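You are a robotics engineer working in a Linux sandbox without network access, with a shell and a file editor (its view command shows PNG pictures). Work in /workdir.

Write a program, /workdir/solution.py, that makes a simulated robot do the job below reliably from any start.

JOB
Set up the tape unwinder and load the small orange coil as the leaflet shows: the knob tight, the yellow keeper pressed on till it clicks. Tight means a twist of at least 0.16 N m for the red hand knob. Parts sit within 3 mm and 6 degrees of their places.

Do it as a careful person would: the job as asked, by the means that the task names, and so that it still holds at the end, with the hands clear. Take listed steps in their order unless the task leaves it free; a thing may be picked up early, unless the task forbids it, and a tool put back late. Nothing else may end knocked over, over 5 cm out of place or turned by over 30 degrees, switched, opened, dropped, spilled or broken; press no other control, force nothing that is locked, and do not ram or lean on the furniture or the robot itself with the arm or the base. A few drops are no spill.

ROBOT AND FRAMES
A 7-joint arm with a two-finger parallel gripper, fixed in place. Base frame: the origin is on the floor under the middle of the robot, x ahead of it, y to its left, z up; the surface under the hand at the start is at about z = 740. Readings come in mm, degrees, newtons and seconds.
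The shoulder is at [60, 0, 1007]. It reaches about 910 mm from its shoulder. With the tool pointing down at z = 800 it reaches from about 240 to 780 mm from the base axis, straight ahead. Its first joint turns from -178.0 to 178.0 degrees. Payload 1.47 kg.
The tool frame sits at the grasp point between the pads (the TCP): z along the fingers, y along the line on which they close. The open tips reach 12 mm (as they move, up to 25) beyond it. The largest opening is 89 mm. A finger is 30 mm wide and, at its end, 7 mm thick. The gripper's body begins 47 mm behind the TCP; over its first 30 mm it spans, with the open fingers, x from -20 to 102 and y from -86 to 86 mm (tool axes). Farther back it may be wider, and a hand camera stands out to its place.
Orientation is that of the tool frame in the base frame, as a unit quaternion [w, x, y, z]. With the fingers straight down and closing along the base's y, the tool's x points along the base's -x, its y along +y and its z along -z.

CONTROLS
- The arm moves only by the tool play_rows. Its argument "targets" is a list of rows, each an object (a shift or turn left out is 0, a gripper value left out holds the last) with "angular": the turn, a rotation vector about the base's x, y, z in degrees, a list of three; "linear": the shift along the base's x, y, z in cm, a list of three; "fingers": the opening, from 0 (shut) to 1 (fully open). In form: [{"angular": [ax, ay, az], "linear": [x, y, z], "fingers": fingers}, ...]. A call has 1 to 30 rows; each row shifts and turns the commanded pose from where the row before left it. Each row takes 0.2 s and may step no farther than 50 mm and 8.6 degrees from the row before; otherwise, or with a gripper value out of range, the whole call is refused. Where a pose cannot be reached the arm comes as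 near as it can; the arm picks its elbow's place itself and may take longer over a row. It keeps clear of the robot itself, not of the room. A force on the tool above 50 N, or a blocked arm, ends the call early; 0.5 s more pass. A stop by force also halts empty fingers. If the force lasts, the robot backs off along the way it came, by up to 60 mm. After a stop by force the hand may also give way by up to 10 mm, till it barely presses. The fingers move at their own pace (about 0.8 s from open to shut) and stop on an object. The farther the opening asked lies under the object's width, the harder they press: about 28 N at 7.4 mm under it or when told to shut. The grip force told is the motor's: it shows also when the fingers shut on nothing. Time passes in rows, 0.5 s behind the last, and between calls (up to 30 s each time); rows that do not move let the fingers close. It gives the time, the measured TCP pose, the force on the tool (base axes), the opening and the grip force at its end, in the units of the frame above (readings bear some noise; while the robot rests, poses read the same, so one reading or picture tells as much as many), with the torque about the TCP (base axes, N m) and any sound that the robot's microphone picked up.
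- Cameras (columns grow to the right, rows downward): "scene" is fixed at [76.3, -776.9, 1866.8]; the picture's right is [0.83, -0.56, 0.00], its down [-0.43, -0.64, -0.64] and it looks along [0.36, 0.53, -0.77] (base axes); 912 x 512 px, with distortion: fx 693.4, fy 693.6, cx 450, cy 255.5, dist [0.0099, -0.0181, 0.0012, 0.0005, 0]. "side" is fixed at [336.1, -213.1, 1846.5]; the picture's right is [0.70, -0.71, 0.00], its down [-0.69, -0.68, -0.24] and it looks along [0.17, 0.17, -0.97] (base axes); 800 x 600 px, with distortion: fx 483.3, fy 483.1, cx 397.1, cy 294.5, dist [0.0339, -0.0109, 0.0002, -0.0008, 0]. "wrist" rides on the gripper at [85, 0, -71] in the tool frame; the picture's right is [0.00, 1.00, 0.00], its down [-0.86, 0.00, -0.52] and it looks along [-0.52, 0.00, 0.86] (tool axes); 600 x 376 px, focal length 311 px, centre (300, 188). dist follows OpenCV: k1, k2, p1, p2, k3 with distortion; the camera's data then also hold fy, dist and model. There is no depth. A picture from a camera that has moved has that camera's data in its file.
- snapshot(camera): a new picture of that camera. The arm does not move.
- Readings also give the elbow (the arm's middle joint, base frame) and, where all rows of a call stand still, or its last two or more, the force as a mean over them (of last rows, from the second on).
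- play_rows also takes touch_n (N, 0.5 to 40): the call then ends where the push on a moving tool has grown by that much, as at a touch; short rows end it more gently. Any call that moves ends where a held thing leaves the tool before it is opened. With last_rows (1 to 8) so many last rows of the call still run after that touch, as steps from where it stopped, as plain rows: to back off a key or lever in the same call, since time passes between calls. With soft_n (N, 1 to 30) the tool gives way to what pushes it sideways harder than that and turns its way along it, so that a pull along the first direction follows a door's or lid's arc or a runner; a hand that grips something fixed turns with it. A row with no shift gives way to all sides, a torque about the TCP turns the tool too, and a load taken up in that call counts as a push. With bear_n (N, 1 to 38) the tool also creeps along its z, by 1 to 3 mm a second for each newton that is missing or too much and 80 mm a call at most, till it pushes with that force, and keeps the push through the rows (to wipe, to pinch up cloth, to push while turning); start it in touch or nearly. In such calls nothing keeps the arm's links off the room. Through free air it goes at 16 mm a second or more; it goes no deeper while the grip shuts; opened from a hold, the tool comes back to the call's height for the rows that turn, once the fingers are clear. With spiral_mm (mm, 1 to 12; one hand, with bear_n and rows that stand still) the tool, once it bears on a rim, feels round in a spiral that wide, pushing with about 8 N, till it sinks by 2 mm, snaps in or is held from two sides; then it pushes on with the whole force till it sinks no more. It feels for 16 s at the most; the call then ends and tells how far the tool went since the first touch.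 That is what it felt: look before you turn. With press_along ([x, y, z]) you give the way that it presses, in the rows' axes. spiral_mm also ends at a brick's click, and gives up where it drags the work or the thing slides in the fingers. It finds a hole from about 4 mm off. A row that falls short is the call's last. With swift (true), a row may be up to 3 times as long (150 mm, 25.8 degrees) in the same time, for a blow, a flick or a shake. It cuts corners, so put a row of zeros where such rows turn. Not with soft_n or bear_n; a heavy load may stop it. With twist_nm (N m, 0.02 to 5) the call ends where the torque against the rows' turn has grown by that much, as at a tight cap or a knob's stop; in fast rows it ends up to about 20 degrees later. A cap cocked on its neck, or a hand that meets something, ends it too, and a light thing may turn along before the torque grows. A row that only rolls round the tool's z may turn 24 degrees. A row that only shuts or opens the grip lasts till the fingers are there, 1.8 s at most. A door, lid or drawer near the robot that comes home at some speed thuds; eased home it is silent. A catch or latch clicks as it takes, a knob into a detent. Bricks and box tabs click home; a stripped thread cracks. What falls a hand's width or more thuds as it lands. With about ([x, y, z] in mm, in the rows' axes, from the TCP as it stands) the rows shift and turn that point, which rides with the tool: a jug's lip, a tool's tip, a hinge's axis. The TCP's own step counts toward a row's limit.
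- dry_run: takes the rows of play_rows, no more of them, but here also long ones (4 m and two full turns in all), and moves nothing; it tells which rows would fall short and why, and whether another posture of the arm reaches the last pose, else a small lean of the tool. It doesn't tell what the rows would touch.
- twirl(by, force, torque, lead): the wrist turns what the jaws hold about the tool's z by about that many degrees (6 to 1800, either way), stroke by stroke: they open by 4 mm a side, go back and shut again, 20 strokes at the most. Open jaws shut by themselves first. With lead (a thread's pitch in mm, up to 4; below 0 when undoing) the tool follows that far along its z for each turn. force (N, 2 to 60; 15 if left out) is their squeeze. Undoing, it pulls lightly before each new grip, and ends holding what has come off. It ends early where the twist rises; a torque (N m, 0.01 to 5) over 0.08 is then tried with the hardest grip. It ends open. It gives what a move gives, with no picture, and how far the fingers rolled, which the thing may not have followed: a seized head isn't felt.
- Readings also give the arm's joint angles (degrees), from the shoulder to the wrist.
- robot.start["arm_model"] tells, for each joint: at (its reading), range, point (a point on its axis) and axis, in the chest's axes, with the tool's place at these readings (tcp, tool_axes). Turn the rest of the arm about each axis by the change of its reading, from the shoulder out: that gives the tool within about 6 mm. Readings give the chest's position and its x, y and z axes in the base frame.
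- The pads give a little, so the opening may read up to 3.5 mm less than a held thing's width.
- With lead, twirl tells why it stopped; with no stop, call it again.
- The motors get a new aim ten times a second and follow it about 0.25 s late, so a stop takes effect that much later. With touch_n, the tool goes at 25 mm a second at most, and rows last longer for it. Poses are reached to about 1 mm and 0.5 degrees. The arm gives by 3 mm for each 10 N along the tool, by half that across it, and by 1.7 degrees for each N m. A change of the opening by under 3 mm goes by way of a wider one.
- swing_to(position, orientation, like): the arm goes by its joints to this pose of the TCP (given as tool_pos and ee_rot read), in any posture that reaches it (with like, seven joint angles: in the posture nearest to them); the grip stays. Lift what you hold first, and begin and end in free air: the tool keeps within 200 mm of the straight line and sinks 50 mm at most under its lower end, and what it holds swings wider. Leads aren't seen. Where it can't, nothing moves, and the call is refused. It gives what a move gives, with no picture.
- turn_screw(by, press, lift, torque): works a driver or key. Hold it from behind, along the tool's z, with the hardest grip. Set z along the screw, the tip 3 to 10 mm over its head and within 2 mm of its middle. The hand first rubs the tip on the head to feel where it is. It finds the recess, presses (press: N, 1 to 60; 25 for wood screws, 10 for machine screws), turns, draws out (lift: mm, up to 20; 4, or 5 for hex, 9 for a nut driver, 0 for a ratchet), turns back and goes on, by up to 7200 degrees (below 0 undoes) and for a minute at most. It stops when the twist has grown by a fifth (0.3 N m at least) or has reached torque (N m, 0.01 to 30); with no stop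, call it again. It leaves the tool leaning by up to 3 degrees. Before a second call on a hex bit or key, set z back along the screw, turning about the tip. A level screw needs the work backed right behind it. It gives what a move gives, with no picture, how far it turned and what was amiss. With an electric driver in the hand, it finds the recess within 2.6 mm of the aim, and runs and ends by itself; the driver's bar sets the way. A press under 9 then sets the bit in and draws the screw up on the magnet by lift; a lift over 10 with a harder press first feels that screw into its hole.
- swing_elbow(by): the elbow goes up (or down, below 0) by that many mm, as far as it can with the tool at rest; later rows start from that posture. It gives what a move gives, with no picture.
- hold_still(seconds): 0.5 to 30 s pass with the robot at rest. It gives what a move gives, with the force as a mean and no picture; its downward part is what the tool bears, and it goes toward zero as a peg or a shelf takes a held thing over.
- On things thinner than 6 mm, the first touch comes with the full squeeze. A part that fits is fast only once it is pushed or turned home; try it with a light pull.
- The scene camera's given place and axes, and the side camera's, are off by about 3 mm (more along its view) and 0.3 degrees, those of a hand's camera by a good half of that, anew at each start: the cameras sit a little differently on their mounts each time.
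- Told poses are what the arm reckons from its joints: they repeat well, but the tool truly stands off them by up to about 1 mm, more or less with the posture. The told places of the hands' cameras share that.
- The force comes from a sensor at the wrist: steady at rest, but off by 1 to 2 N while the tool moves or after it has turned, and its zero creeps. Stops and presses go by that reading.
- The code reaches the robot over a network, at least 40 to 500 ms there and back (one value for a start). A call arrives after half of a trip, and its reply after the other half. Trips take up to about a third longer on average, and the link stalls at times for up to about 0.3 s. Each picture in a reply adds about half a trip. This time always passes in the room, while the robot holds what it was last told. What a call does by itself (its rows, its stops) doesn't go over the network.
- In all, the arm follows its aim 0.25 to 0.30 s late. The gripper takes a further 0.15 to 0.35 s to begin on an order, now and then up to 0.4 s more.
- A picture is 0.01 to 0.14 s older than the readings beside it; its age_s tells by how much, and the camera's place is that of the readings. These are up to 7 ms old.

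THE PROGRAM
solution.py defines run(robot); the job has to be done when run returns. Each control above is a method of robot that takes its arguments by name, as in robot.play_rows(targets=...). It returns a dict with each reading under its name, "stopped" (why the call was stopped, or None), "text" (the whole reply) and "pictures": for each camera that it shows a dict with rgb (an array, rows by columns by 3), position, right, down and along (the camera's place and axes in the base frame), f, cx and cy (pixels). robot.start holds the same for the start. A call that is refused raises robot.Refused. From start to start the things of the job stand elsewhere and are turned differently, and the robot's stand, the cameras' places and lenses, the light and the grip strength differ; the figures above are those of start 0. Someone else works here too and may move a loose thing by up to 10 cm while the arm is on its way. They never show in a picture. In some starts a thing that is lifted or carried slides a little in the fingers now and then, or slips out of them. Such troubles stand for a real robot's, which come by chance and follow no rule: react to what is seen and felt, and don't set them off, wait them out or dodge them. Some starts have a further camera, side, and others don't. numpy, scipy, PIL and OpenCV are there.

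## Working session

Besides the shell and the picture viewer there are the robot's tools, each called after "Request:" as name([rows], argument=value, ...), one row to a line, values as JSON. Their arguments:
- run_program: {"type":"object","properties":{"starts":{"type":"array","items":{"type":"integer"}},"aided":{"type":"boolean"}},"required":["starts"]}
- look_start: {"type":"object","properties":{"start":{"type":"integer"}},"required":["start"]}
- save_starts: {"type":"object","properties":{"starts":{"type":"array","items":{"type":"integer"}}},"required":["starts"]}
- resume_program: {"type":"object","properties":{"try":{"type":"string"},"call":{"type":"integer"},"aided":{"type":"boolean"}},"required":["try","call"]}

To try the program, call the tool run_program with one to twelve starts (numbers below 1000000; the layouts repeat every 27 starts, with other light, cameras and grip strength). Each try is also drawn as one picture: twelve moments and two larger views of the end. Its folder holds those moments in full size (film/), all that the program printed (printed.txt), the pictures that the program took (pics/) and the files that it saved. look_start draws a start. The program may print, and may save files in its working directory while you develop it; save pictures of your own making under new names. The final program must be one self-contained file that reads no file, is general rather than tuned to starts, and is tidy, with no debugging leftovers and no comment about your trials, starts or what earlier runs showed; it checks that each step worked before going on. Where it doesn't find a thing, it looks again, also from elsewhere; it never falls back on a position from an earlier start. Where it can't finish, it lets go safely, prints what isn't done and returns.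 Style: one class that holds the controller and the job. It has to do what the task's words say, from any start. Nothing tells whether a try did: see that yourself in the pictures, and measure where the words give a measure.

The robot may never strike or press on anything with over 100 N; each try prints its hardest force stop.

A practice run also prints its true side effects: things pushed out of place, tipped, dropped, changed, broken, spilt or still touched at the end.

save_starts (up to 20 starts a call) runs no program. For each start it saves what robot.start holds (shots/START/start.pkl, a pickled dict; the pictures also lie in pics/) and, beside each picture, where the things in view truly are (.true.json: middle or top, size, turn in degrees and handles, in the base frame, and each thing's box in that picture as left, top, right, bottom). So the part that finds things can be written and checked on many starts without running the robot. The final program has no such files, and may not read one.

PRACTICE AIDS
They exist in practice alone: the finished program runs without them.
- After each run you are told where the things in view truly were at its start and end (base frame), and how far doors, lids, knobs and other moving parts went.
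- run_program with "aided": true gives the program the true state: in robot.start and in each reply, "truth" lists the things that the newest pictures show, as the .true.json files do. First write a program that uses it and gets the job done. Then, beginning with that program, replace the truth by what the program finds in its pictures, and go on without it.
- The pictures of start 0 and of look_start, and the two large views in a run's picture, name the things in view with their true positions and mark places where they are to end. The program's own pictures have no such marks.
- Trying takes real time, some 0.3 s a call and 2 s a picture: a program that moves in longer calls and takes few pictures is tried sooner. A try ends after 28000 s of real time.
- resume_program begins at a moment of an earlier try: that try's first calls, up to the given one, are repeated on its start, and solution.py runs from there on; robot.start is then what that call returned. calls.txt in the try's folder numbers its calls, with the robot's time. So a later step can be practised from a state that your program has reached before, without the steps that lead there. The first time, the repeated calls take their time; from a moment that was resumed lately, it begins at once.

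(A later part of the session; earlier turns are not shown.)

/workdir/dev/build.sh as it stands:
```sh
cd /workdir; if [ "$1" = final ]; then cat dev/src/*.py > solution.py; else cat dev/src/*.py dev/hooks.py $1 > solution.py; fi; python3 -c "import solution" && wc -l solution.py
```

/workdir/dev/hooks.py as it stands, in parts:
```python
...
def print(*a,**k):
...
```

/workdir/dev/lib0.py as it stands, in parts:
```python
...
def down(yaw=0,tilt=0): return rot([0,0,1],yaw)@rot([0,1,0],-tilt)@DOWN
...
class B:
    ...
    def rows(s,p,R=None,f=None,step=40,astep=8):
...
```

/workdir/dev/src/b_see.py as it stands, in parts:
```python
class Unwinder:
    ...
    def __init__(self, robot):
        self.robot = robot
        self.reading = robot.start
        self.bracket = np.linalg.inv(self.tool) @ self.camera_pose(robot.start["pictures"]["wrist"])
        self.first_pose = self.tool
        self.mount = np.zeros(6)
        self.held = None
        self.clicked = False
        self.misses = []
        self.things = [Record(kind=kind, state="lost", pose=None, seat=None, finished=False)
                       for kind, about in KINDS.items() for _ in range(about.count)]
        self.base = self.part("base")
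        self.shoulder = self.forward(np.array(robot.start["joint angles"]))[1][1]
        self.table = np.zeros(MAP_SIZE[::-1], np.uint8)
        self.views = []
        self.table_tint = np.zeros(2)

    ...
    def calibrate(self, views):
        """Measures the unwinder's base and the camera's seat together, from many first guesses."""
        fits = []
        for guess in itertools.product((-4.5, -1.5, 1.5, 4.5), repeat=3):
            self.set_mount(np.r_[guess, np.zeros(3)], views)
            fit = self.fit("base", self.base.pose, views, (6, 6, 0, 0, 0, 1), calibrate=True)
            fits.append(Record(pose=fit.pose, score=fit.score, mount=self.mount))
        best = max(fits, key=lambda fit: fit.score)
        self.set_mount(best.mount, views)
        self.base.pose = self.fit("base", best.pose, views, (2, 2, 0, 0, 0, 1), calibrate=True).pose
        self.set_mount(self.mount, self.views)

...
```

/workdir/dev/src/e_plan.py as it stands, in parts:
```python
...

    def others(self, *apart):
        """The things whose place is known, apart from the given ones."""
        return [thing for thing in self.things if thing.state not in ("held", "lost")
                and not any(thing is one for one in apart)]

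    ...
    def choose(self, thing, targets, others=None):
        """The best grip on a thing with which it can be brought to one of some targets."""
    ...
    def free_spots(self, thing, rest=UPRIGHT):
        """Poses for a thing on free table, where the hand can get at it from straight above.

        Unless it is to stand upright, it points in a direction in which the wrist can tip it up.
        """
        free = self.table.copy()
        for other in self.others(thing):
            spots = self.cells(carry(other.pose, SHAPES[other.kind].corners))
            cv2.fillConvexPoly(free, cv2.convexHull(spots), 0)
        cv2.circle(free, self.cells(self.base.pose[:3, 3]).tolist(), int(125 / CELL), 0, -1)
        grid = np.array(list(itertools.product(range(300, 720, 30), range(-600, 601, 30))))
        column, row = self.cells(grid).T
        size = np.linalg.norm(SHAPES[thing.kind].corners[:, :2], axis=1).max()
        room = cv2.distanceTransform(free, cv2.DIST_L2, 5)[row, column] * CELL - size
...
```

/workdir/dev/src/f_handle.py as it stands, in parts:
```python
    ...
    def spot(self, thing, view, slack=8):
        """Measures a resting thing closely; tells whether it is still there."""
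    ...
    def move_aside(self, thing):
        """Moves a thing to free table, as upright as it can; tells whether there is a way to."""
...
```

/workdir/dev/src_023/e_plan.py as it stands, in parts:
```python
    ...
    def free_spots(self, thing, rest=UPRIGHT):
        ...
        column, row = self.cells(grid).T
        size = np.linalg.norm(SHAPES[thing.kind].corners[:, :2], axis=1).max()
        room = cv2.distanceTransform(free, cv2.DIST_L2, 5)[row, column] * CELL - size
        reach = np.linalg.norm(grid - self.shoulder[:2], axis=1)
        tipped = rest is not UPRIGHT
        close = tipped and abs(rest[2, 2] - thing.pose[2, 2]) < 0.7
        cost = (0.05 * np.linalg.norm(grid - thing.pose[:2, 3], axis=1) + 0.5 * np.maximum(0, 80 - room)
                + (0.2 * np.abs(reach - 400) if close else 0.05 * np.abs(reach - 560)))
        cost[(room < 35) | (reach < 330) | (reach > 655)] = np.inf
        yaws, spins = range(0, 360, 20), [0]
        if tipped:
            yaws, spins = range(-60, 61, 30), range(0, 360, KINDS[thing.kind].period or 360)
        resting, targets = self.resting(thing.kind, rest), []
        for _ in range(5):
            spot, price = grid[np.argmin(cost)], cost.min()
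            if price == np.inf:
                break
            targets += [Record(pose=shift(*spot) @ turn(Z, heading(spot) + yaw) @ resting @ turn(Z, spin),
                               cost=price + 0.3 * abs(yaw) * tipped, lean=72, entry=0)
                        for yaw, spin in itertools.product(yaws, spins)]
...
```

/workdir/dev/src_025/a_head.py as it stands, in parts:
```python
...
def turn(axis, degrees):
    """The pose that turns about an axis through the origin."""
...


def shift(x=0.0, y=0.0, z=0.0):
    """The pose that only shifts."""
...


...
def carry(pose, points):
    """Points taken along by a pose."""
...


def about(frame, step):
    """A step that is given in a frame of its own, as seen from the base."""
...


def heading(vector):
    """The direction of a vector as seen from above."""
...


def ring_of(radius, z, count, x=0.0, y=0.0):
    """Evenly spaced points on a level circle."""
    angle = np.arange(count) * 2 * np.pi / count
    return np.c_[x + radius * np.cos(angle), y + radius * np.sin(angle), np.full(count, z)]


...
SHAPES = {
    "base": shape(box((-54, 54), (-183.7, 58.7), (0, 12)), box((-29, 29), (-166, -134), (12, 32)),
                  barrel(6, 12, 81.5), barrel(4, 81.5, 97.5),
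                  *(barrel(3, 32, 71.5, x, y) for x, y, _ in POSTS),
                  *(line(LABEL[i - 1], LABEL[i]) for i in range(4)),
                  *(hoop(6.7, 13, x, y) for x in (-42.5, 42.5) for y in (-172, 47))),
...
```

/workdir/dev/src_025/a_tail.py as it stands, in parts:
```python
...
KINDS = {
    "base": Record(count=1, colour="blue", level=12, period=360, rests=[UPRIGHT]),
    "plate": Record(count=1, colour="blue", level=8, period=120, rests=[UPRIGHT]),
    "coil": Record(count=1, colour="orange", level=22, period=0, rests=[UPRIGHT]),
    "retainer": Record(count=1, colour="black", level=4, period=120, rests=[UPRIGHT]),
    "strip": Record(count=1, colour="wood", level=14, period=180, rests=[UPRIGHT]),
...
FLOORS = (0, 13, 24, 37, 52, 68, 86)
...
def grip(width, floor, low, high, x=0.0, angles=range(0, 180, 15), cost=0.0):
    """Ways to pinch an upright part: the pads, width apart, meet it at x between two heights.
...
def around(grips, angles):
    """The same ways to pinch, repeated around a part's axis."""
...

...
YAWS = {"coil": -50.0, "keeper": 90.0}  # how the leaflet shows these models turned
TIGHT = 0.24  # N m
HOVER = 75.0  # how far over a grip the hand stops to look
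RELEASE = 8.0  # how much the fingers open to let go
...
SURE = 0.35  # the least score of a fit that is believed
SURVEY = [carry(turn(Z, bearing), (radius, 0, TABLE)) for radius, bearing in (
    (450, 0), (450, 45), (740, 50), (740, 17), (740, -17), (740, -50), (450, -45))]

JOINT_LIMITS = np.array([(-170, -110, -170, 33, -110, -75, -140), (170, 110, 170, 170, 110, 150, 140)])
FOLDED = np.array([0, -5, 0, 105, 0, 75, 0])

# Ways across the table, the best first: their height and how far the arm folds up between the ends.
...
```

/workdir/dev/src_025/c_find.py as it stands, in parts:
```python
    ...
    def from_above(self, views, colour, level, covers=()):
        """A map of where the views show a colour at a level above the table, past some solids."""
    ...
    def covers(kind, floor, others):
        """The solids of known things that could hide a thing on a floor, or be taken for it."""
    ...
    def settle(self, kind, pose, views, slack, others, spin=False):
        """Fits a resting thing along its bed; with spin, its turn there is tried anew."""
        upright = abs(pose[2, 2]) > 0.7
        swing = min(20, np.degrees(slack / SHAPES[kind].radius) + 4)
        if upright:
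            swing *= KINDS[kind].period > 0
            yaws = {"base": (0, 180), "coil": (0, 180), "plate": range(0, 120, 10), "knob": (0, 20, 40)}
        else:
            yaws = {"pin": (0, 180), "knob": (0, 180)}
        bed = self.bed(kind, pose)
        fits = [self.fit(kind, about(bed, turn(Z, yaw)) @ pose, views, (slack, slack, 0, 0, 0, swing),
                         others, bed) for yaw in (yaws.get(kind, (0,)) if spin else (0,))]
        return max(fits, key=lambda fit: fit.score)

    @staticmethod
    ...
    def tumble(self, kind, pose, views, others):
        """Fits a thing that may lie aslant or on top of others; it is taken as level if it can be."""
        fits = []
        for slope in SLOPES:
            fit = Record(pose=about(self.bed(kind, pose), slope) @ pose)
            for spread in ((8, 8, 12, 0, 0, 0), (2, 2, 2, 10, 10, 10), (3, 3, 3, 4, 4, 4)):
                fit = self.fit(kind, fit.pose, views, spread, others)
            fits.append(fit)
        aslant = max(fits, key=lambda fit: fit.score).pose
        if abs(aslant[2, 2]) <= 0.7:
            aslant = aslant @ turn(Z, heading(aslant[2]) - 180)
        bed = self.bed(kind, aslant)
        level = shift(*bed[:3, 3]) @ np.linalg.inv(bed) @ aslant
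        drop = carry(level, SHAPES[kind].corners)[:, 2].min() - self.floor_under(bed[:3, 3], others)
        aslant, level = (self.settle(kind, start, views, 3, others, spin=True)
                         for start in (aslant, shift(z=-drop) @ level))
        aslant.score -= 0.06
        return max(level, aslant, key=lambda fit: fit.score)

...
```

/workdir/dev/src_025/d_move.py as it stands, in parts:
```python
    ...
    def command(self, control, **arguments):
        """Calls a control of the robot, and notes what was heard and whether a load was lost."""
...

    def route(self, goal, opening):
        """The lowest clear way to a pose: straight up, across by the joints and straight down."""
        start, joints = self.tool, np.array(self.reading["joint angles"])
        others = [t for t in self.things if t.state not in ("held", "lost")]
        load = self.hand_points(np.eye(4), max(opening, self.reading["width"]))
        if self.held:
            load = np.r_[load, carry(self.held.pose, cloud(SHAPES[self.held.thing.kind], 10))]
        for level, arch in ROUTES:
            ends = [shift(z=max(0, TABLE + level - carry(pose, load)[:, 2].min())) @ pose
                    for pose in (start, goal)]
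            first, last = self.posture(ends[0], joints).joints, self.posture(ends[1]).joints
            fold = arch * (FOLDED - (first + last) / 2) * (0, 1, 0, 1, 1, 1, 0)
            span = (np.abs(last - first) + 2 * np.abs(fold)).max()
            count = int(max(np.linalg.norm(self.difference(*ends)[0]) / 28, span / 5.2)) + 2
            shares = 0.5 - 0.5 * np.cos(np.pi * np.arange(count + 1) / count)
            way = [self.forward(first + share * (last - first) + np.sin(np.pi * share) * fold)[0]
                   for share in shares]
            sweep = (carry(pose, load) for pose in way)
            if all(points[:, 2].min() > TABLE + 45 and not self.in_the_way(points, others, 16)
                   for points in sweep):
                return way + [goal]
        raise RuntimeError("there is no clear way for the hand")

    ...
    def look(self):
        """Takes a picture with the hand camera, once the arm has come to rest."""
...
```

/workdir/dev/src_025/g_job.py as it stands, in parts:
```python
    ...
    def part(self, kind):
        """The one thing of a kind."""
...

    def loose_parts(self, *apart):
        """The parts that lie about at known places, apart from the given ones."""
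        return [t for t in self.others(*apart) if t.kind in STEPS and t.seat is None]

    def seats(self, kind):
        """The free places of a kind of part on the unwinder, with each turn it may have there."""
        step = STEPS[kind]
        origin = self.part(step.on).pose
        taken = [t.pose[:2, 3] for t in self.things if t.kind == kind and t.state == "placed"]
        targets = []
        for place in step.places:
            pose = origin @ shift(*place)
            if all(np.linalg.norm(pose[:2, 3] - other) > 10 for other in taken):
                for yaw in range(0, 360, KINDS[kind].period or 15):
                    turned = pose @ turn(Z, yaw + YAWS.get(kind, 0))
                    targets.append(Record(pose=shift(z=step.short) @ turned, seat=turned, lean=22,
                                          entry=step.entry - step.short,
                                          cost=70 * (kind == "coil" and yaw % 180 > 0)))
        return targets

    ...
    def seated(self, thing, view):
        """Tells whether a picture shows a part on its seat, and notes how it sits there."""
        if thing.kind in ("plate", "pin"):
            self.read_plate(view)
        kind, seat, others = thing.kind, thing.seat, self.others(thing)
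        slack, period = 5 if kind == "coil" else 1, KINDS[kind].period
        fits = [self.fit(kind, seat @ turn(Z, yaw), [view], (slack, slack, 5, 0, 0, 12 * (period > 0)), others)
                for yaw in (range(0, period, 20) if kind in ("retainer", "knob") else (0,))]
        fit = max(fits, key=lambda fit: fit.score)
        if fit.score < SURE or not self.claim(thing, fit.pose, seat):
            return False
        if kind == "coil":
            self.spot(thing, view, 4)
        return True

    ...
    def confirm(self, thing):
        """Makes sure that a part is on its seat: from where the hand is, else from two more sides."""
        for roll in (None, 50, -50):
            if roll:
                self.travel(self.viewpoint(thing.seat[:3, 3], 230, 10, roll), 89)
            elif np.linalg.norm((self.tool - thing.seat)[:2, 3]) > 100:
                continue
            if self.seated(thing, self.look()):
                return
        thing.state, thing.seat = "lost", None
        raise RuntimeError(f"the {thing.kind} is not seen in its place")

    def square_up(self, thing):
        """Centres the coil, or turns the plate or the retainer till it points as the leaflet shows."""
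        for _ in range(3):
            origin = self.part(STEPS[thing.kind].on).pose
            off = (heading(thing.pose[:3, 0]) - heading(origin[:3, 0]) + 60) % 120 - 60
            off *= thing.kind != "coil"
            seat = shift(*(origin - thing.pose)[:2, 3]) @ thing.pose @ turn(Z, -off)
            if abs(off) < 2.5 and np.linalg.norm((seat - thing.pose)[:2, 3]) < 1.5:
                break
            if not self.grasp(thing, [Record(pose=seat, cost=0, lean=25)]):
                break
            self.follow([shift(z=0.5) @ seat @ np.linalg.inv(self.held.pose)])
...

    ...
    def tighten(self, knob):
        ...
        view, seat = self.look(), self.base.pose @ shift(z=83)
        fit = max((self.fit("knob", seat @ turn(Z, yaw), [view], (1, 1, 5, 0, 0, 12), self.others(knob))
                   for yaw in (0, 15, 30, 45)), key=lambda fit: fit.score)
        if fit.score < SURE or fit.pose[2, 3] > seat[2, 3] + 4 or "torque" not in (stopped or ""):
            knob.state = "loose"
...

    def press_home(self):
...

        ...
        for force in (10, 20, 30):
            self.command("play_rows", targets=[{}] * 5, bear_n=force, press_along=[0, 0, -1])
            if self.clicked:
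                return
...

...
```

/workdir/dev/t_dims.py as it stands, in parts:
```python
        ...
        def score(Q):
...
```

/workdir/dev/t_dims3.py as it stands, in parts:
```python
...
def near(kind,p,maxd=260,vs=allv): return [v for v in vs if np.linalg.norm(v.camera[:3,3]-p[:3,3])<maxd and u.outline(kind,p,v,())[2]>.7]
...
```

```bash
cd /workdir; awk 'length>100{print FILENAME":"FNR": "$0}' dev/src/*.py | sed 's/dev.src.//' | cut -c1-150 | awk '{print}' | wc -l; awk 'length>104{print FILENAME":"FNR": "$0}' dev/src/*.py | sed 's/dev.src.//'; python3 - <<'E'
import ast,collections
src=open('solution.py').read(); t=ast.parse(src)
use=collections.Counter()
for n in ast.walk(t):
    if isinstance(n,ast.Name) and isinstance(n.ctx,ast.Load): use[n.id]+=1
    if isinstance(n,ast.Attribute) and isinstance(n.ctx,ast.Load): use[n.attr]+=1
for n in ast.walk(t):
    if isinstance(n,ast.FunctionDef):
        if not use[n.name]: print('unused def',n.name)
        loads={m.id for m in ast.walk(n) if isinstance(m,ast.Name) and isinstance(m.ctx,ast.Load)}
        for m in ast.walk(n):
            if isinstance(m,ast.Name) and isinstance(m.ctx,ast.Store) and m.id not in loads and m.id!='_': print('unused local',n.name,m.id)
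        for a in n.args.args:
            if a.arg not in loads and a.arg!='self': print('unused arg',n.name,a.arg)
    if isinstance(n,ast.keyword) and n.arg and not use[n.arg] : print('kw never read as attr',n.arg,end='; ')
for n in t.body:
    if isinstance(n,ast.Assign):
        for m in ast.walk(n.targets[0]):
            if isinstance(m,ast.Name) and not use[m.id]: print('unused const',m.id)
    if isinstance(n,(ast.Import,ast.ImportFrom)):
        for a in n.names:
            if not use[a.asname or a.name]: print('unused import',a.name)
E
```

```text
44
a_tail.py:72:     "roller": grip(24, 10, 0, 30) + around(grip(24, 10, 0, 30, x=8, angles=[90], cost=90), range(0, 360, 20)),
a_tail.py:101: FINISH = {"pin": "plate", "coil": "coil", "retainer": "retainer", "knob": "knob"}  # set right after each
a_tail.py:116: ROUTES = sorted(itertools.product(range(70, 330, 25), (0, 0.25, 0.5, 1)), key=lambda r: r[0] + 240 * r[1])
c_find.py:113:         return shift(*carry(pose, SHAPES[kind].middle)) @ turn(hinge / sine, np.degrees(np.arcsin(sine)))
c_find.py:187:         maps = [self.from_above(views, sort.colour, floor + sort.level, self.covers(kind, floor, others))
d_move.py:79:             rows += [{"linear": (move / count / 10).tolist(), "angular": (spin / count).tolist()}] * count
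e_plan.py:26:             spots = contact[0] + np.outer([0] if upright else np.arange(-12, length + 13, 2.5), along / length)
e_plan.py:128:         cost[(room < 35) | (reach < 330) | (reach > 655) | (tipped and not tipping) & (away < 50)] = np.inf
e_plan.py:137:             targets += [Record(pose=shift(*spot) @ turn(Z, heading(spot) + yaw) @ resting @ turn(Z, spin),
f_handle.py:138:         """Gets hold of a thing so that it can go to one of the targets; tells whether there is a way."""
f_handle.py:162:         if not down or abs(self.reading["width"] - plan.width + 0.5) > 3.5 or not self.spot(thing, self.look(), 4):
f_handle.py:234:             self.command("play_rows", targets=[{}] * 3, bear_n=5, spiral_mm=radius, press_along=[0, 0, -1])
g_job.py:42:         fits = [self.fit(kind, seat @ turn(Z, yaw), [view], (slack, slack, 5, 0, 0, 12 * (period > 0)), others)
g_job.py:59:                 fit = max((self.fit(mark, pose, [view], (2, 2, 0, 0, 0, 0), others) for mark in ("hole", "pin")),
g_job.py:125:         near = sorted(self.loose_parts(thing), key=lambda t: np.linalg.norm((t.pose - thing.pose)[:2, 3]))
g_job.py:127:             if self.choose(thing, self.free_spots(thing), self.others(thing, other)) and self.move_aside(other):
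g_job.py:233:         steps += [(f"find the {thing.kind} again", partial(self.retrieve, thing)) for thing in self.things
unused def __init__
unused local from_above layer
unused local from_above layer
kw never read as attr key; kw never read as attr indexing; kw never read as attr repeat; kw never read as attr key; kw never read as attr key; kw never read as attr key; kw never read as attr key; kw never read as attr seconds; kw never read as attr key; kw never read as attr key; kw never read as attr touch_n; kw never read as attr touch_n; kw never read as attr key; kw never read as attr key; kw never read as attr key; kw never read as attr key; kw never read as attr touch_n; kw never read as attr key; kw never read as attr key; kw never read as attr position; kw never read as attr orientation; kw never read as attr like; kw never read as attr key; kw never read as attr touch_n; kw never read as attr touch_n; kw never read as attr bear_n; kw never read as attr spiral_mm; kw never read as attr press_along; kw never read as attr seconds; kw never read as attr by; kw never read as attr torque; kw never read as attr lead; kw never read as attr bear_n; kw never read as attr press_along; kw never read as attr keepdims; kw never read as attr flags; kw never read as attr by; kw never read as attr touch_n; kw never read as attr key; kw never read as attr touch_n; 
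```

```bash
cd /workdir/dev/src; python3 - <<'E'
def rep(p,*pairs):
    s=open(p).read()
    for a,b in pairs:
        assert s.count(a)==1,(p,a,s.count(a))
        s=s.replace(a,b)
    open(p,'w').write(s)
rep('a_tail.py',
('''    "roller": grip(24, 10, 0, 30) + around(grip(24, 10, 0, 30, x=8, angles=[90], cost=90), range(0, 360, 20)),''',
 '''    "roller": grip(24, 10, 0, 30)
              + around(grip(24, 10, 0, 30, x=8, angles=[90], cost=90), range(0, 360, 20)),'''),
('''FINISH = {"pin": "plate", "coil": "coil", "retainer": "retainer", "knob": "knob"}  # set right after each
YAWS = {"coil": -50.0, "keeper": 90.0}  # how the leaflet shows these models turned
''','''
# Which part is lined up or tightened after a step, and how the leaflet shows two models turned.
FINISH = {"pin": "plate", "coil": "coil", "retainer": "retainer", "knob": "knob"}
YAWS = {"coil": -50.0, "keeper": 90.0}

'''),
('TIGHT = 0.24  # N m\n','TIGHT = 0.24  # the twist that the knob is given, in N m\n'),
('''SURVEY = [carry(''','''
# The points on the table from which the camera sees all of it.
SURVEY = [carry('''),
('''JOINT_LIMITS = np.array([(-170, -110, -170, 33, -110, -75, -140), (170, 110, 170, 170, 110, 150, 140)])
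FOLDED = np.array([0, -5, 0, 105, 0, 75, 0])
''','''# The joint angles that plans keep within, those of the folded arm, and the tool pointing down.
JOINT_LIMITS = np.array([(-170, -110, -170, 33, -110, -75, -140),
                         (170, 110, 170, 170, 110, 150, 140)])
FOLDED = np.array([0, -5, 0, 105, 0, 75, 0])
DOWN = turn(X, 180)
'''),
('''ROUTES = sorted(itertools.product(range(70, 330, 25), (0, 0.25, 0.5, 1)), key=lambda r: r[0] + 240 * r[1])
DOWN = turn(X, 180)
''','''ROUTES = sorted(itertools.product(range(70, 330, 25), (0, 0.25, 0.5, 1)),
                key=lambda route: route[0] + 240 * route[1])

# How far the hand camera may sit off its told place: three shifts and three turns.
'''))
rep('c_find.py',
('''        return shift(*carry(pose, SHAPES[kind].middle)) @ turn(hinge / sine, np.degrees(np.arcsin(sine)))''',
 '''        slope = turn(hinge / sine, np.degrees(np.arcsin(sine)))
        return shift(*carry(pose, SHAPES[kind].middle)) @ slope'''),
('''        maps = [self.from_above(views, sort.colour, floor + sort.level, self.covers(kind, floor, others))
                for floor in FLOORS]''','''        maps = [self.from_above(views, sort.colour, floor + sort.level,
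                                self.covers(kind, floor, others)) for floor in FLOORS]'''))
rep('d_move.py',
('''            rows += [{"linear": (move / count / 10).tolist(), "angular": (spin / count).tolist()}] * count
''','''            row = {"linear": (move / count / 10).tolist(), "angular": (spin / count).tolist()}
            rows += [row] * count
'''))
rep('e_plan.py',
('''            spots = contact[0] + np.outer([0] if upright else np.arange(-12, length + 13, 2.5), along / length)
''','''            offsets = [0] if upright else np.arange(-12, length + 13, 2.5)
            spots = contact[0] + np.outer(offsets, along / length)
'''),
('''        cost[(room < 35) | (reach < 330) | (reach > 655) | (tipped and not tipping) & (away < 50)] = np.inf
''','''        cost[(room < 35) | (reach < 330) | (reach > 655)] = np.inf
        if tipped and not tipping:
            cost[away < 50] = np.inf
'''),
('''            targets += [Record(pose=shift(*spot) @ turn(Z, heading(spot) + yaw) @ resting @ turn(Z, spin),
                               cost=price + 0.3 * abs(yaw) * tipped, lean=72, entry=0)
                        for yaw, spin in itertools.product(yaws, spins)]
''','''            for yaw, spin in itertools.product(yaws, spins):
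                pose = shift(*spot) @ turn(Z, heading(spot) + yaw) @ resting @ turn(Z, spin)
                targets.append(Record(pose=pose, cost=price + 0.3 * abs(yaw) * tipped, lean=72, entry=0))
'''),
('''        Unless it is to stand upright, it points in a direction in which the wrist can tip it up.
''','''        Unless it is to stand upright, it points in a direction in which the wrist can tip it up.
        Tipping it needs the hand to lean outward, for which there is room only far from the robot.
'''))
rep('f_handle.py',
('"""Gets hold of a thing so that it can go to one of the targets; tells whether there is a way."""','"""Grips a thing so that it can go to one of the targets; tells whether there is a way."""'),
('''        if not down or abs(self.reading["width"] - plan.width + 0.5) > 3.5 or not self.spot(thing, self.look(), 4):
''','''        pinched = down and abs(self.reading["width"] - plan.width + 0.5) < 3.5
        if not (pinched and self.spot(thing, self.look(), 4)):
'''),
('''            self.command("play_rows", targets=[{}] * 3, bear_n=5, spiral_mm=radius, press_along=[0, 0, -1])
''','''            self.bear_down(5, 3, spiral_mm=radius)
'''))
rep('d_move.py',
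('''    def route(self, goal, opening):''','''    def bear_down(self, force, rows, **extras):
        """Pushes straight down with a force, for the time of some rows."""
        self.command("play_rows", targets=[{}] * rows, bear_n=force, press_along=[0, 0, -1], **extras)

    def route(self, goal, opening):'''))
rep('g_job.py',
('''            self.command("play_rows", targets=[{}] * 5, bear_n=force, press_along=[0, 0, -1])
''','''            self.bear_down(force, 5)
'''),
('''        fits = [self.fit(kind, seat @ turn(Z, yaw), [view], (slack, slack, 5, 0, 0, 12 * (period > 0)), others)
''','''        spread = slack, slack, 5, 0, 0, 12 * (period > 0)
        fits = [self.fit(kind, seat @ turn(Z, yaw), [view], spread, others)
'''),
('''                fit = max((self.fit(mark, pose, [view], (2, 2, 0, 0, 0, 0), others) for mark in ("hole", "pin")),
                          key=lambda fit: fit.score)
''','''                fit = best_of(self.fit(mark, pose, [view], (2, 2, 0, 0, 0, 0), others)
                              for mark in ("hole", "pin"))
'''),
('''        near = sorted(self.loose_parts(thing), key=lambda t: np.linalg.norm((t.pose - thing.pose)[:2, 3]))
        for other in near[:4]:
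            if self.choose(thing, self.free_spots(thing), self.others(thing, other)) and self.move_aside(other):
                return
''','''        near = sorted(self.loose_parts(thing), key=lambda other: apart(other.pose, thing.pose))
        for other in near[:4]:
            freed = self.choose(thing, self.free_spots(thing), self.others(thing, other))
            if freed and self.move_aside(other):
                return
'''),
('''        steps += [(f"find the {thing.kind} again", partial(self.retrieve, thing)) for thing in self.things
                  if thing.state == "lost" and thing.pose is not None and thing.seat is None]
''','''        steps += [(f"find the {thing.kind} again", partial(self.retrieve, thing))
                  for thing in self.things
                  if thing.state == "lost" and thing.pose is not None and thing.seat is None]
'''),
('        fit = max(fits, key=lambda fit: fit.score)\n','        fit = best_of(fits)\n'),
('''        fit = max((self.fit("knob", seat @ turn(Z, yaw), [view], (1, 1, 5, 0, 0, 12), self.others(knob))
                   for yaw in (0, 15, 30, 45)), key=lambda fit: fit.score)
''','''        others = self.others(knob)
        fit = best_of(self.fit("knob", seat @ turn(Z, yaw), [view], (1, 1, 5, 0, 0, 12), others)
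                      for yaw in (0, 15, 30, 45))
'''),
('np.linalg.norm((self.tool - thing.seat)[:2, 3]) > 100','apart(self.tool, thing.seat) > 100'),
('np.linalg.norm((seat - thing.pose)[:2, 3]) < 1.5','apart(seat, thing.pose) < 1.5'),
('''        taken = [t.pose[:2, 3] for t in self.things''','''        taken = [t.pose for t in self.things'''),
('np.linalg.norm(pose[:2, 3] - other) > 10','apart(pose, other) > 10'),
('def loose_parts(self, *apart):','def loose_parts(self, *but):'),
('self.others(*apart)','self.others(*but)'))
rep('e_plan.py',('def others(self, *apart):','def others(self, *but):'),('for one in apart)','for one in but)'))
rep('c_find.py',
('        return max(fits, key=lambda fit: fit.score)\n','        return best_of(fits)\n'),
('max(fits, key=lambda fit: fit.score).pose','best_of(fits).pose'),
('max(level, aslant, key=lambda fit: fit.score)','best_of([level, aslant])'))
rep('b_see.py',('max(fits, key=lambda fit: fit.score)','best_of(fits)'),
('for kind, about in KINDS.items() for _ in range(about.count)]','for kind, sort in KINDS.items() for _ in range(sort.count)]'),
('        self.things = [Record(kind=kind','''        # A thing is "lost", "loose", "held", "placed" or "fixed"; seat is the place given to a part.
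        self.things = [Record(kind=kind'''))
rep('a_head.py',('''def ring_of(''','''def apart(one, other):
    """How far two poses lie apart as seen from above."""
    return float(np.linalg.norm((one - other)[:2, 3]))


def best_of(fits):
    """The fit with the highest score."""
    return max(fits, key=lambda fit: fit.score)


def ring_of('''))
E
cd /workdir; sh dev/build.sh final; python3 -c "import solution"; awk 'length>104{print FILENAME":"FNR": "$0}' dev/src/*.py; grep -n "lambda fit" solution.py; cd dev; timeout 300 python3 t_lay.py 023_start50 v56 pin LYING 3; timeout 200 python3 t_sur.py '025_start6[1-4]'
```

```text
1571 solution.py
dev/src/e_plan.py:143:                 targets.append(Record(pose=pose, cost=price + 0.3 * abs(yaw) * tipped, lean=72, entry=0))
65:    return max(fits, key=lambda fit: fit.score)
pin 718 -294 152 STUCK 8s
023_start50 pin moves [1, 0, 3]
025/61 weak 0.92 pin false 0  
025/62 weak 0.83 pin false 0  
025/63 weak 0.91 coil false 0  
025/64 weak 0.65 pin false 0  
```

```bash
cd /workdir; python3 - <<'E'
p='dev/src/e_plan.py'; s=open(p).read()
s=s.replace('''                targets.append(Record(pose=pose, cost=price + 0.3 * abs(yaw) * tipped, lean=72, entry=0))
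''','''                askew = 0.3 * abs(yaw) * tipped
                targets.append(Record(pose=pose, cost=price + askew, lean=72, entry=0))
'''); open(p,'w').write(s)
E
sh dev/build.sh final; python3 -c "import solution"; grep -n "truth\|pickle\|open(" solution.py; md5sum solution.py; cp solution.py dev/sol_026.py; rm -rf dev/src_026; cp -r dev/src dev/src_026
```

```text
1572 solution.py
429af7ffb247513b59054b80e49716f5  solution.py
```

Request:
run_program(starts=[100,101,102,103,104,105,106,107])

```text
start 100: the program ran to its end; ended at 693 s after 340 calls; force stops 0; side effects: none; picture: runs/026_start100/film.png
truly, at the start (base frame, mm): thrust bearing middle [737.0, -63.0, 748.0], turned -72.0 degrees; coil plate middle [678.0, 180.0, 758.0], turned 62.0 degrees; centring pin middle [387.0, -187.0, 757.0], turned -62.0 degrees; centring pin middle [369.0, -123.0, 757.0], turned -84.0 degrees; centring pin middle [608.0, -407.0, 757.0], turned 13.0 degrees; small orange tape coil middle [790.0, -356.0, 751.0], turned 147.0 degrees; three-armed coil retainer middle [665.0, 458.0, 749.0], turned -151.0 degrees; white guide roller middle [454.0, 54.0, 755.0], turned -42.0 degrees; white guide roller middle [751.0, -146.0, 755.0], turned -148.0 degrees; red hand knob middle [427.0, 159.0, 749.0], turned 117.0 degrees; yellow roller keeper middle [423.0, -135.0, 747.0], turned 111.0 degrees
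truly, at the end (base frame, mm): thrust bearing middle [560.0, 40.0, 760.0], turned -77.0 degrees; coil plate middle [560.0, 40.0, 786.0], turned 30.0 degrees; centring pin middle [607.0, 40.0, 785.0], turned -33.0 degrees; centring pin middle [536.0, -1.0, 785.0], turned -40.0 degrees; centring pin middle [537.0, 81.0, 785.0], turned 19.0 degrees; small orange tape coil middle [560.0, 40.0, 787.0], turned -91.0 degrees; three-armed coil retainer middle [551.0, 26.0, 813.0], turned 148.0 degrees; white guide roller middle [547.0, -110.0, 787.0], turned -82.0 degrees; white guide roller middle [572.0, -110.0, 787.0], turned -132.0 degrees; red hand knob middle [560.0, 40.0, 832.0], turned 97.0 degrees; yellow roller keeper middle [560.0, -110.0, 810.0], turned 90.0 degrees; leaflet middle [929.0, 0.0, 873.0], turned -90.0 degrees
Could not place the retainer: the retainer slipped out of the fingers.
The job is done.

start 101: the program ran to its end; ended at 695 s after 289 calls; force stops 0; side effects: none; picture: runs/026_start101/film.png
truly, at the start (base frame, mm): thrust bearing middle [453.0, -31.0, 748.0], turned -180.0 degrees; coil plate middle [685.0, 71.0, 758.0], turned -79.0 degrees; centring pin middle [370.0, -118.0, 757.0], turned -52.0 degrees; centring pin middle [443.0, -284.0, 757.0], turned -69.0 degrees; centring pin middle [343.0, -395.0, 757.0], turned 23.0 degrees; small orange tape coil middle [726.0, -463.0, 751.0], turned -112.0 degrees; three-armed coil retainer middle [571.0, 334.0, 749.0], turned -119.0 degrees; white guide roller middle [561.0, -412.0, 755.0], turned 160.0 degrees; white guide roller middle [504.0, -522.0, 755.0], turned 113.0 degrees; red hand knob middle [420.0, -153.0, 749.0], turned -69.0 degrees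; yellow roller keeper middle [761.0, -115.0, 747.0], turned 9.0 degrees
truly, at the end (base frame, mm): thrust bearing middle [560.0, -60.0, 760.0], turned 164.0 degrees; coil plate middle [560.0, -60.0, 786.0], turned -89.0 degrees; centring pin middle [536.0, -19.0, 785.0], turned -65.0 degrees; centring pin middle [537.0, -101.0, 785.0], turned -23.0 degrees; centring pin middle [608.0, -59.0, 785.0], turned 83.0 degrees; small orange tape coil middle [560.0, -60.0, 787.0], turned -90.0 degrees; three-armed coil retainer middle [552.0, -74.0, 813.0], turned 151.0 degrees; white guide roller middle [547.0, -210.0, 787.0], turned -157.0 degrees; white guide roller middle [573.0, -210.0, 787.0], turned 143.0 degrees; red hand knob middle [560.0, -60.0, 832.0], turned -21.0 degrees; yellow roller keeper middle [560.0, -210.0, 810.0], turned 90.0 degrees; leaflet middle [923.0, -119.0, 873.0], turned -90.0 degrees
The job is done.

start 102: the program ran to its end; ended at 779 s after 344 calls; force stops 0; side effects: none; picture: runs/026_start102/film.png
truly, at the start (base frame, mm): thrust bearing middle [377.0, -250.0, 748.0], turned -7.0 degrees; coil plate middle [676.0, 36.0, 758.0], turned 4.0 degrees; centring pin middle [408.0, -597.0, 757.0], turned 104.0 degrees; centring pin middle [582.0, -389.0, 757.0], turned -57.0 degrees; centring pin middle [714.0, -420.0, 757.0], turned 76.0 degrees; small orange tape coil middle [696.0, -580.0, 751.0], turned 101.0 degrees; three-armed coil retainer middle [698.0, 307.0, 749.0], turned 140.0 degrees; white guide roller middle [727.0, -228.0, 755.0], turned 104.0 degrees; white guide roller middle [345.0, -450.0, 755.0], turned 121.0 degrees; red hand knob middle [407.0, -178.0, 749.0], turned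 -45.0 degrees; yellow roller keeper middle [693.0, -179.0, 747.0], turned 69.0 degrees
truly, at the end (base frame, mm): thrust bearing middle [560.0, -160.0, 760.0], turned 24.0 degrees; coil plate middle [560.0, -160.0, 786.0], turned 30.0 degrees; centring pin middle [537.0, -120.0, 785.0], turned 149.0 degrees; centring pin middle [607.0, -160.0, 785.0], turned -42.0 degrees; centring pin middle [537.0, -201.0, 785.0], turned 91.0 degrees; small orange tape coil middle [560.0, -159.0, 787.0], turned 89.0 degrees; three-armed coil retainer middle [552.0, -175.0, 813.0], turned 150.0 degrees; white guide roller middle [547.0, -310.0, 787.0], turned 133.0 degrees; white guide roller middle [572.0, -310.0, 787.0], turned 166.0 degrees; red hand knob middle [560.0, -160.0, 832.0], turned -20.0 degrees; yellow roller keeper middle [560.0, -310.0, 810.0], turned 90.0 degrees; leaflet middle [915.0, -281.0, 873.0], turned -90.0 degrees
Could not place the coil: the coil slipped out of the fingers.
Could not place the coil: the fingers did not get hold of the coil.
The job is done.

start 103: the program ran to its end; ended at 931 s after 413 calls; force stops 0; side effects: none; picture: runs/026_start103/film.png
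truly, at the start (base frame, mm): thrust bearing middle [651.0, -286.0, 748.0], turned -1.0 degrees; coil plate middle [524.0, 159.0, 758.0], turned 26.0 degrees; centring pin middle [694.0, -132.0, 747.0], turned -93.0 degrees; centring pin middle [524.0, -224.0, 747.0], turned 90.0 degrees; centring pin middle [475.0, -247.0, 757.0], turned 178.0 degrees; small orange tape coil middle [779.0, -486.0, 751.0], turned 141.0 degrees; three-armed coil retainer middle [760.0, 266.0, 749.0], turned -108.0 degrees; white guide roller middle [511.0, -277.0, 755.0], turned 96.0 degrees; white guide roller middle [365.0, -429.0, 755.0], turned -86.0 degrees; red hand knob middle [394.0, -58.0, 749.0], turned -80.0 degrees; yellow roller keeper middle [752.0, -165.0, 747.0], turned -72.0 degrees
truly, at the end (base frame, mm): thrust bearing middle [610.0, -60.0, 760.0], turned -1.0 degrees; coil plate middle [610.0, -60.0, 786.0], turned 30.0 degrees; centring pin middle [657.0, -60.0, 785.0], turned -177.0 degrees; centring pin middle [586.0, -101.0, 785.0], turned -33.0 degrees; centring pin middle [586.0, -19.0, 785.0], turned -167.0 degrees; small orange tape coil middle [610.0, -61.0, 787.0], turned -89.0 degrees; three-armed coil retainer middle [626.0, -60.0, 813.0], turned -91.0 degrees; white guide roller middle [622.0, -210.0, 787.0], turned 110.0 degrees; white guide roller middle [597.0, -210.0, 787.0], turned -21.0 degrees; red hand knob middle [610.0, -60.0, 832.0], turned -81.0 degrees; yellow roller keeper middle [610.0, -210.0, 810.0], turned -89.0 degrees; leaflet middle [922.0, -126.0, 873.0], turned -91.0 degrees
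The job is done.

start 104: the program ran to its end; ended at 707 s after 356 calls; force stops 0; side effects: none; picture: runs/026_start104/film.png
truly, at the start (base frame, mm): thrust bearing middle [681.0, -385.0, 748.0], turned -164.0 degrees; coil plate middle [475.0, 41.0, 758.0], turned 105.0 degrees; centring pin middle [387.0, -328.0, 757.0], turned -124.0 degrees; centring pin middle [559.0, -480.0, 757.0], turned -51.0 degrees; centring pin middle [425.0, -351.0, 757.0], turned -108.0 degrees; small orange tape coil middle [534.0, -689.0, 751.0], turned 176.0 degrees; three-armed coil retainer middle [623.0, 261.0, 749.0], turned 172.0 degrees; white guide roller middle [658.0, -163.0, 755.0], turned -24.0 degrees; white guide roller middle [699.0, -215.0, 755.0], turned 112.0 degrees; red hand knob middle [655.0, -80.0, 749.0], turned -66.0 degrees; yellow roller keeper middle [445.0, -250.0, 747.0], turned 122.0 degrees
truly, at the end (base frame, mm): thrust bearing middle [560.0, -159.0, 760.0], turned -152.0 degrees; coil plate middle [560.0, -160.0, 786.0], turned 31.0 degrees; centring pin middle [536.0, -120.0, 785.0], turned -94.0 degrees; centring pin middle [537.0, -201.0, 785.0], turned 9.0 degrees; centring pin middle [607.0, -159.0, 785.0], turned -76.0 degrees; small orange tape coil middle [560.0, -160.0, 787.0], turned -91.0 degrees; three-armed coil retainer middle [552.0, -175.0, 813.0], turned 151.0 degrees; white guide roller middle [548.0, -310.0, 787.0], turned -21.0 degrees; white guide roller middle [573.0, -310.0, 787.0], turned 156.0 degrees; red hand knob middle [560.0, -160.0, 832.0], turned -87.0 degrees; yellow roller keeper middle [560.0, -310.0, 810.0], turned -90.0 degrees; leaflet middle [837.0, -106.0,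 873.0], turned -89.0 degrees
Could not place the plate: the fingers did not get hold of the roller.
The job is done.

start 105: the program ran to its end; ended at 807 s after 391 calls; force stops 0; side effects: none; picture: runs/026_start105/film.png
truly, at the start (base frame, mm): thrust bearing middle [381.0, -417.0, 748.0], turned 26.0 degrees; coil plate middle [559.0, 132.0, 758.0], turned 6.0 degrees; centring pin middle [646.0, -40.0, 757.0], turned 8.0 degrees; centring pin middle [439.0, -254.0, 757.0], turned -123.0 degrees; centring pin middle [641.0, -505.0, 757.0], turned -9.0 degrees; small orange tape coil middle [635.0, -384.0, 751.0], turned -89.0 degrees; three-armed coil retainer middle [517.0, 413.0, 749.0], turned 65.0 degrees; white guide roller middle [652.0, -99.0, 755.0], turned -63.0 degrees; white guide roller middle [708.0, -241.0, 755.0], turned -45.0 degrees; red hand knob middle [345.0, -24.0, 749.0], turned -50.0 degrees; yellow roller keeper middle [507.0, -540.0, 747.0], turned 82.0 degrees
truly, at the end (base frame, mm): thrust bearing middle [560.0, -60.0, 760.0], turned 78.0 degrees; coil plate middle [560.0, -60.0, 786.0], turned 31.0 degrees; centring pin middle [608.0, -60.0, 785.0], turned 8.0 degrees; centring pin middle [536.0, -20.0, 785.0], turned -107.0 degrees; centring pin middle [537.0, -101.0, 785.0], turned 21.0 degrees; small orange tape coil middle [560.0, -60.0, 787.0], turned -91.0 degrees; three-armed coil retainer middle [552.0, -46.0, 813.0], turned 30.0 degrees; white guide roller middle [573.0, -210.0, 787.0], turned -82.0 degrees; white guide roller middle [548.0, -210.0, 787.0], turned -23.0 degrees; red hand knob middle [560.0, -60.0, 832.0], turned -21.0 degrees; yellow roller keeper middle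 [560.0, -210.0, 810.0], turned 89.0 degrees; leaflet middle [865.0, -17.0, 873.0], turned -92.0 degrees
Could not place the coil: the coil slipped out of the fingers.
Could not place the roller: the roller slipped out of the fingers.
The job is done.

start 106: the program ran to its end; ended at 694 s after 330 calls; force stops 0; side effects: none; picture: runs/026_start106/film.png
truly, at the start (base frame, mm): thrust bearing middle [412.0, -69.0, 748.0], turned -56.0 degrees; coil plate middle [579.0, 230.0, 758.0], turned 92.0 degrees; centring pin middle [670.0, 23.0, 757.0], turned 128.0 degrees; centring pin middle [448.0, -146.0, 757.0], turned 148.0 degrees; centring pin middle [602.0, -410.0, 757.0], turned 15.0 degrees; small orange tape coil middle [695.0, -290.0, 751.0], turned -90.0 degrees; three-armed coil retainer middle [567.0, 503.0, 749.0], turned -149.0 degrees; white guide roller middle [573.0, -237.0, 755.0], turned 38.0 degrees; white guide roller middle [700.0, -46.0, 755.0], turned 150.0 degrees; red hand knob middle [372.0, 169.0, 749.0], turned -76.0 degrees; yellow roller keeper middle [332.0, -268.0, 747.0], turned 81.0 degrees
truly, at the end (base frame, mm): thrust bearing middle [560.0, 40.0, 760.0], turned -45.0 degrees; coil plate middle [560.0, 40.0, 786.0], turned 31.0 degrees; centring pin middle [607.0, 41.0, 785.0], turned 129.0 degrees; centring pin middle [537.0, -1.0, 785.0], turned 179.0 degrees; centring pin middle [535.0, 80.0, 785.0], turned 32.0 degrees; small orange tape coil middle [561.0, 40.0, 787.0], turned -90.0 degrees; three-armed coil retainer middle [552.0, 26.0, 813.0], turned 152.0 degrees; white guide roller middle [572.0, -110.0, 787.0], turned 68.0 degrees; white guide roller middle [548.0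, -110.0, 787.0], turned 136.0 degrees; red hand knob middle [560.0, 40.0, 832.0], turned -81.0 degrees; yellow roller keeper middle [560.0, -110.0, 810.0], turned 90.0 degrees; leaflet middle [875.0, 86.0, 873.0], turned -80.0 degrees
Could not place the coil: the fingers did not get hold of the coil.
The job is done.

start 107: the program ran to its end; ended at 562 s after 283 calls; force stops 0; side effects: none; picture: runs/026_start107/film.png
truly, at the start (base frame, mm): thrust bearing middle [737.0, 21.0, 748.0], turned -100.0 degrees; coil plate middle [563.0, 316.0, 758.0], turned 15.0 degrees; centring pin middle [755.0, -147.0, 757.0], turned 88.0 degrees; centring pin middle [332.0, -103.0, 757.0], turned -67.0 degrees; centring pin middle [452.0, -64.0, 757.0], turned -128.0 degrees; small orange tape coil middle [624.0, -257.0, 751.0], turned 2.0 degrees; three-armed coil retainer middle [631.0, 548.0, 749.0], turned 3.0 degrees; white guide roller middle [681.0, -63.0, 755.0], turned -107.0 degrees; white guide roller middle [650.0, -454.0, 755.0], turned 149.0 degrees; red hand knob middle [419.0, 44.0, 749.0], turned -61.0 degrees; yellow roller keeper middle [488.0, -193.0, 747.0], turned -128.0 degrees
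truly, at the end (base frame, mm): thrust bearing middle [560.0, 40.0, 760.0], turned -102.0 degrees; coil plate middle [560.0, 40.0, 786.0], turned 29.0 degrees; centring pin middle [537.0, 81.0, 785.0], turned 102.0 degrees; centring pin middle [535.0, 0.0, 785.0], turned -38.0 degrees; centring pin middle [607.0, 39.0, 785.0], turned -114.0 degrees; small orange tape coil middle [561.0, 41.0, 787.0], turned 87.0 degrees; three-armed coil retainer middle [577.0, 40.0, 813.0], turned -91.0 degrees; white guide roller middle [548.0, -110.0, 787.0], turned -124.0 degrees; white guide roller middle [572.0, -110.0, 787.0], turned -165.0 degrees; red hand knob middle [560.0, 40.0, 832.0], turned -82.0 degrees; yellow roller keeper middle [560.0, -110.0, 810.0], turned -90.0 degrees; leaflet middle [916.0, 28.0, 873.0], turned -93.0 degrees
The job is done.
```

```bash
cd /workdir; grep -c "does not click" runs/02[3-5]*/log.txt | grep -v ":0"; ls runs/026_start103; grep -i "twirl" runs/026_start103/calls.txt | cut -c1-260; tail -12 runs/026_start103/calls.txt | cut -c1-220
```

```text
runs/023_start52/log.txt:1
calls.txt
film
film.png
pics
printed.txt
solution.py
340 722.2 s twirl
341 787.1 s twirl
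342 817.1 s twirl
402 915.4 s hold_still
403 915.8 s snapshot
404 917.1 s play_rows
405 918.4 s play_rows
406 920.2 s play_rows
407 922.1 s play_rows
408 924.2 s play_rows
409 926.0 s play_rows
410 927.3 s play_rows
411 928.7 s hold_still
412 929.0 s snapshot
413 930.9 s play_rows
```

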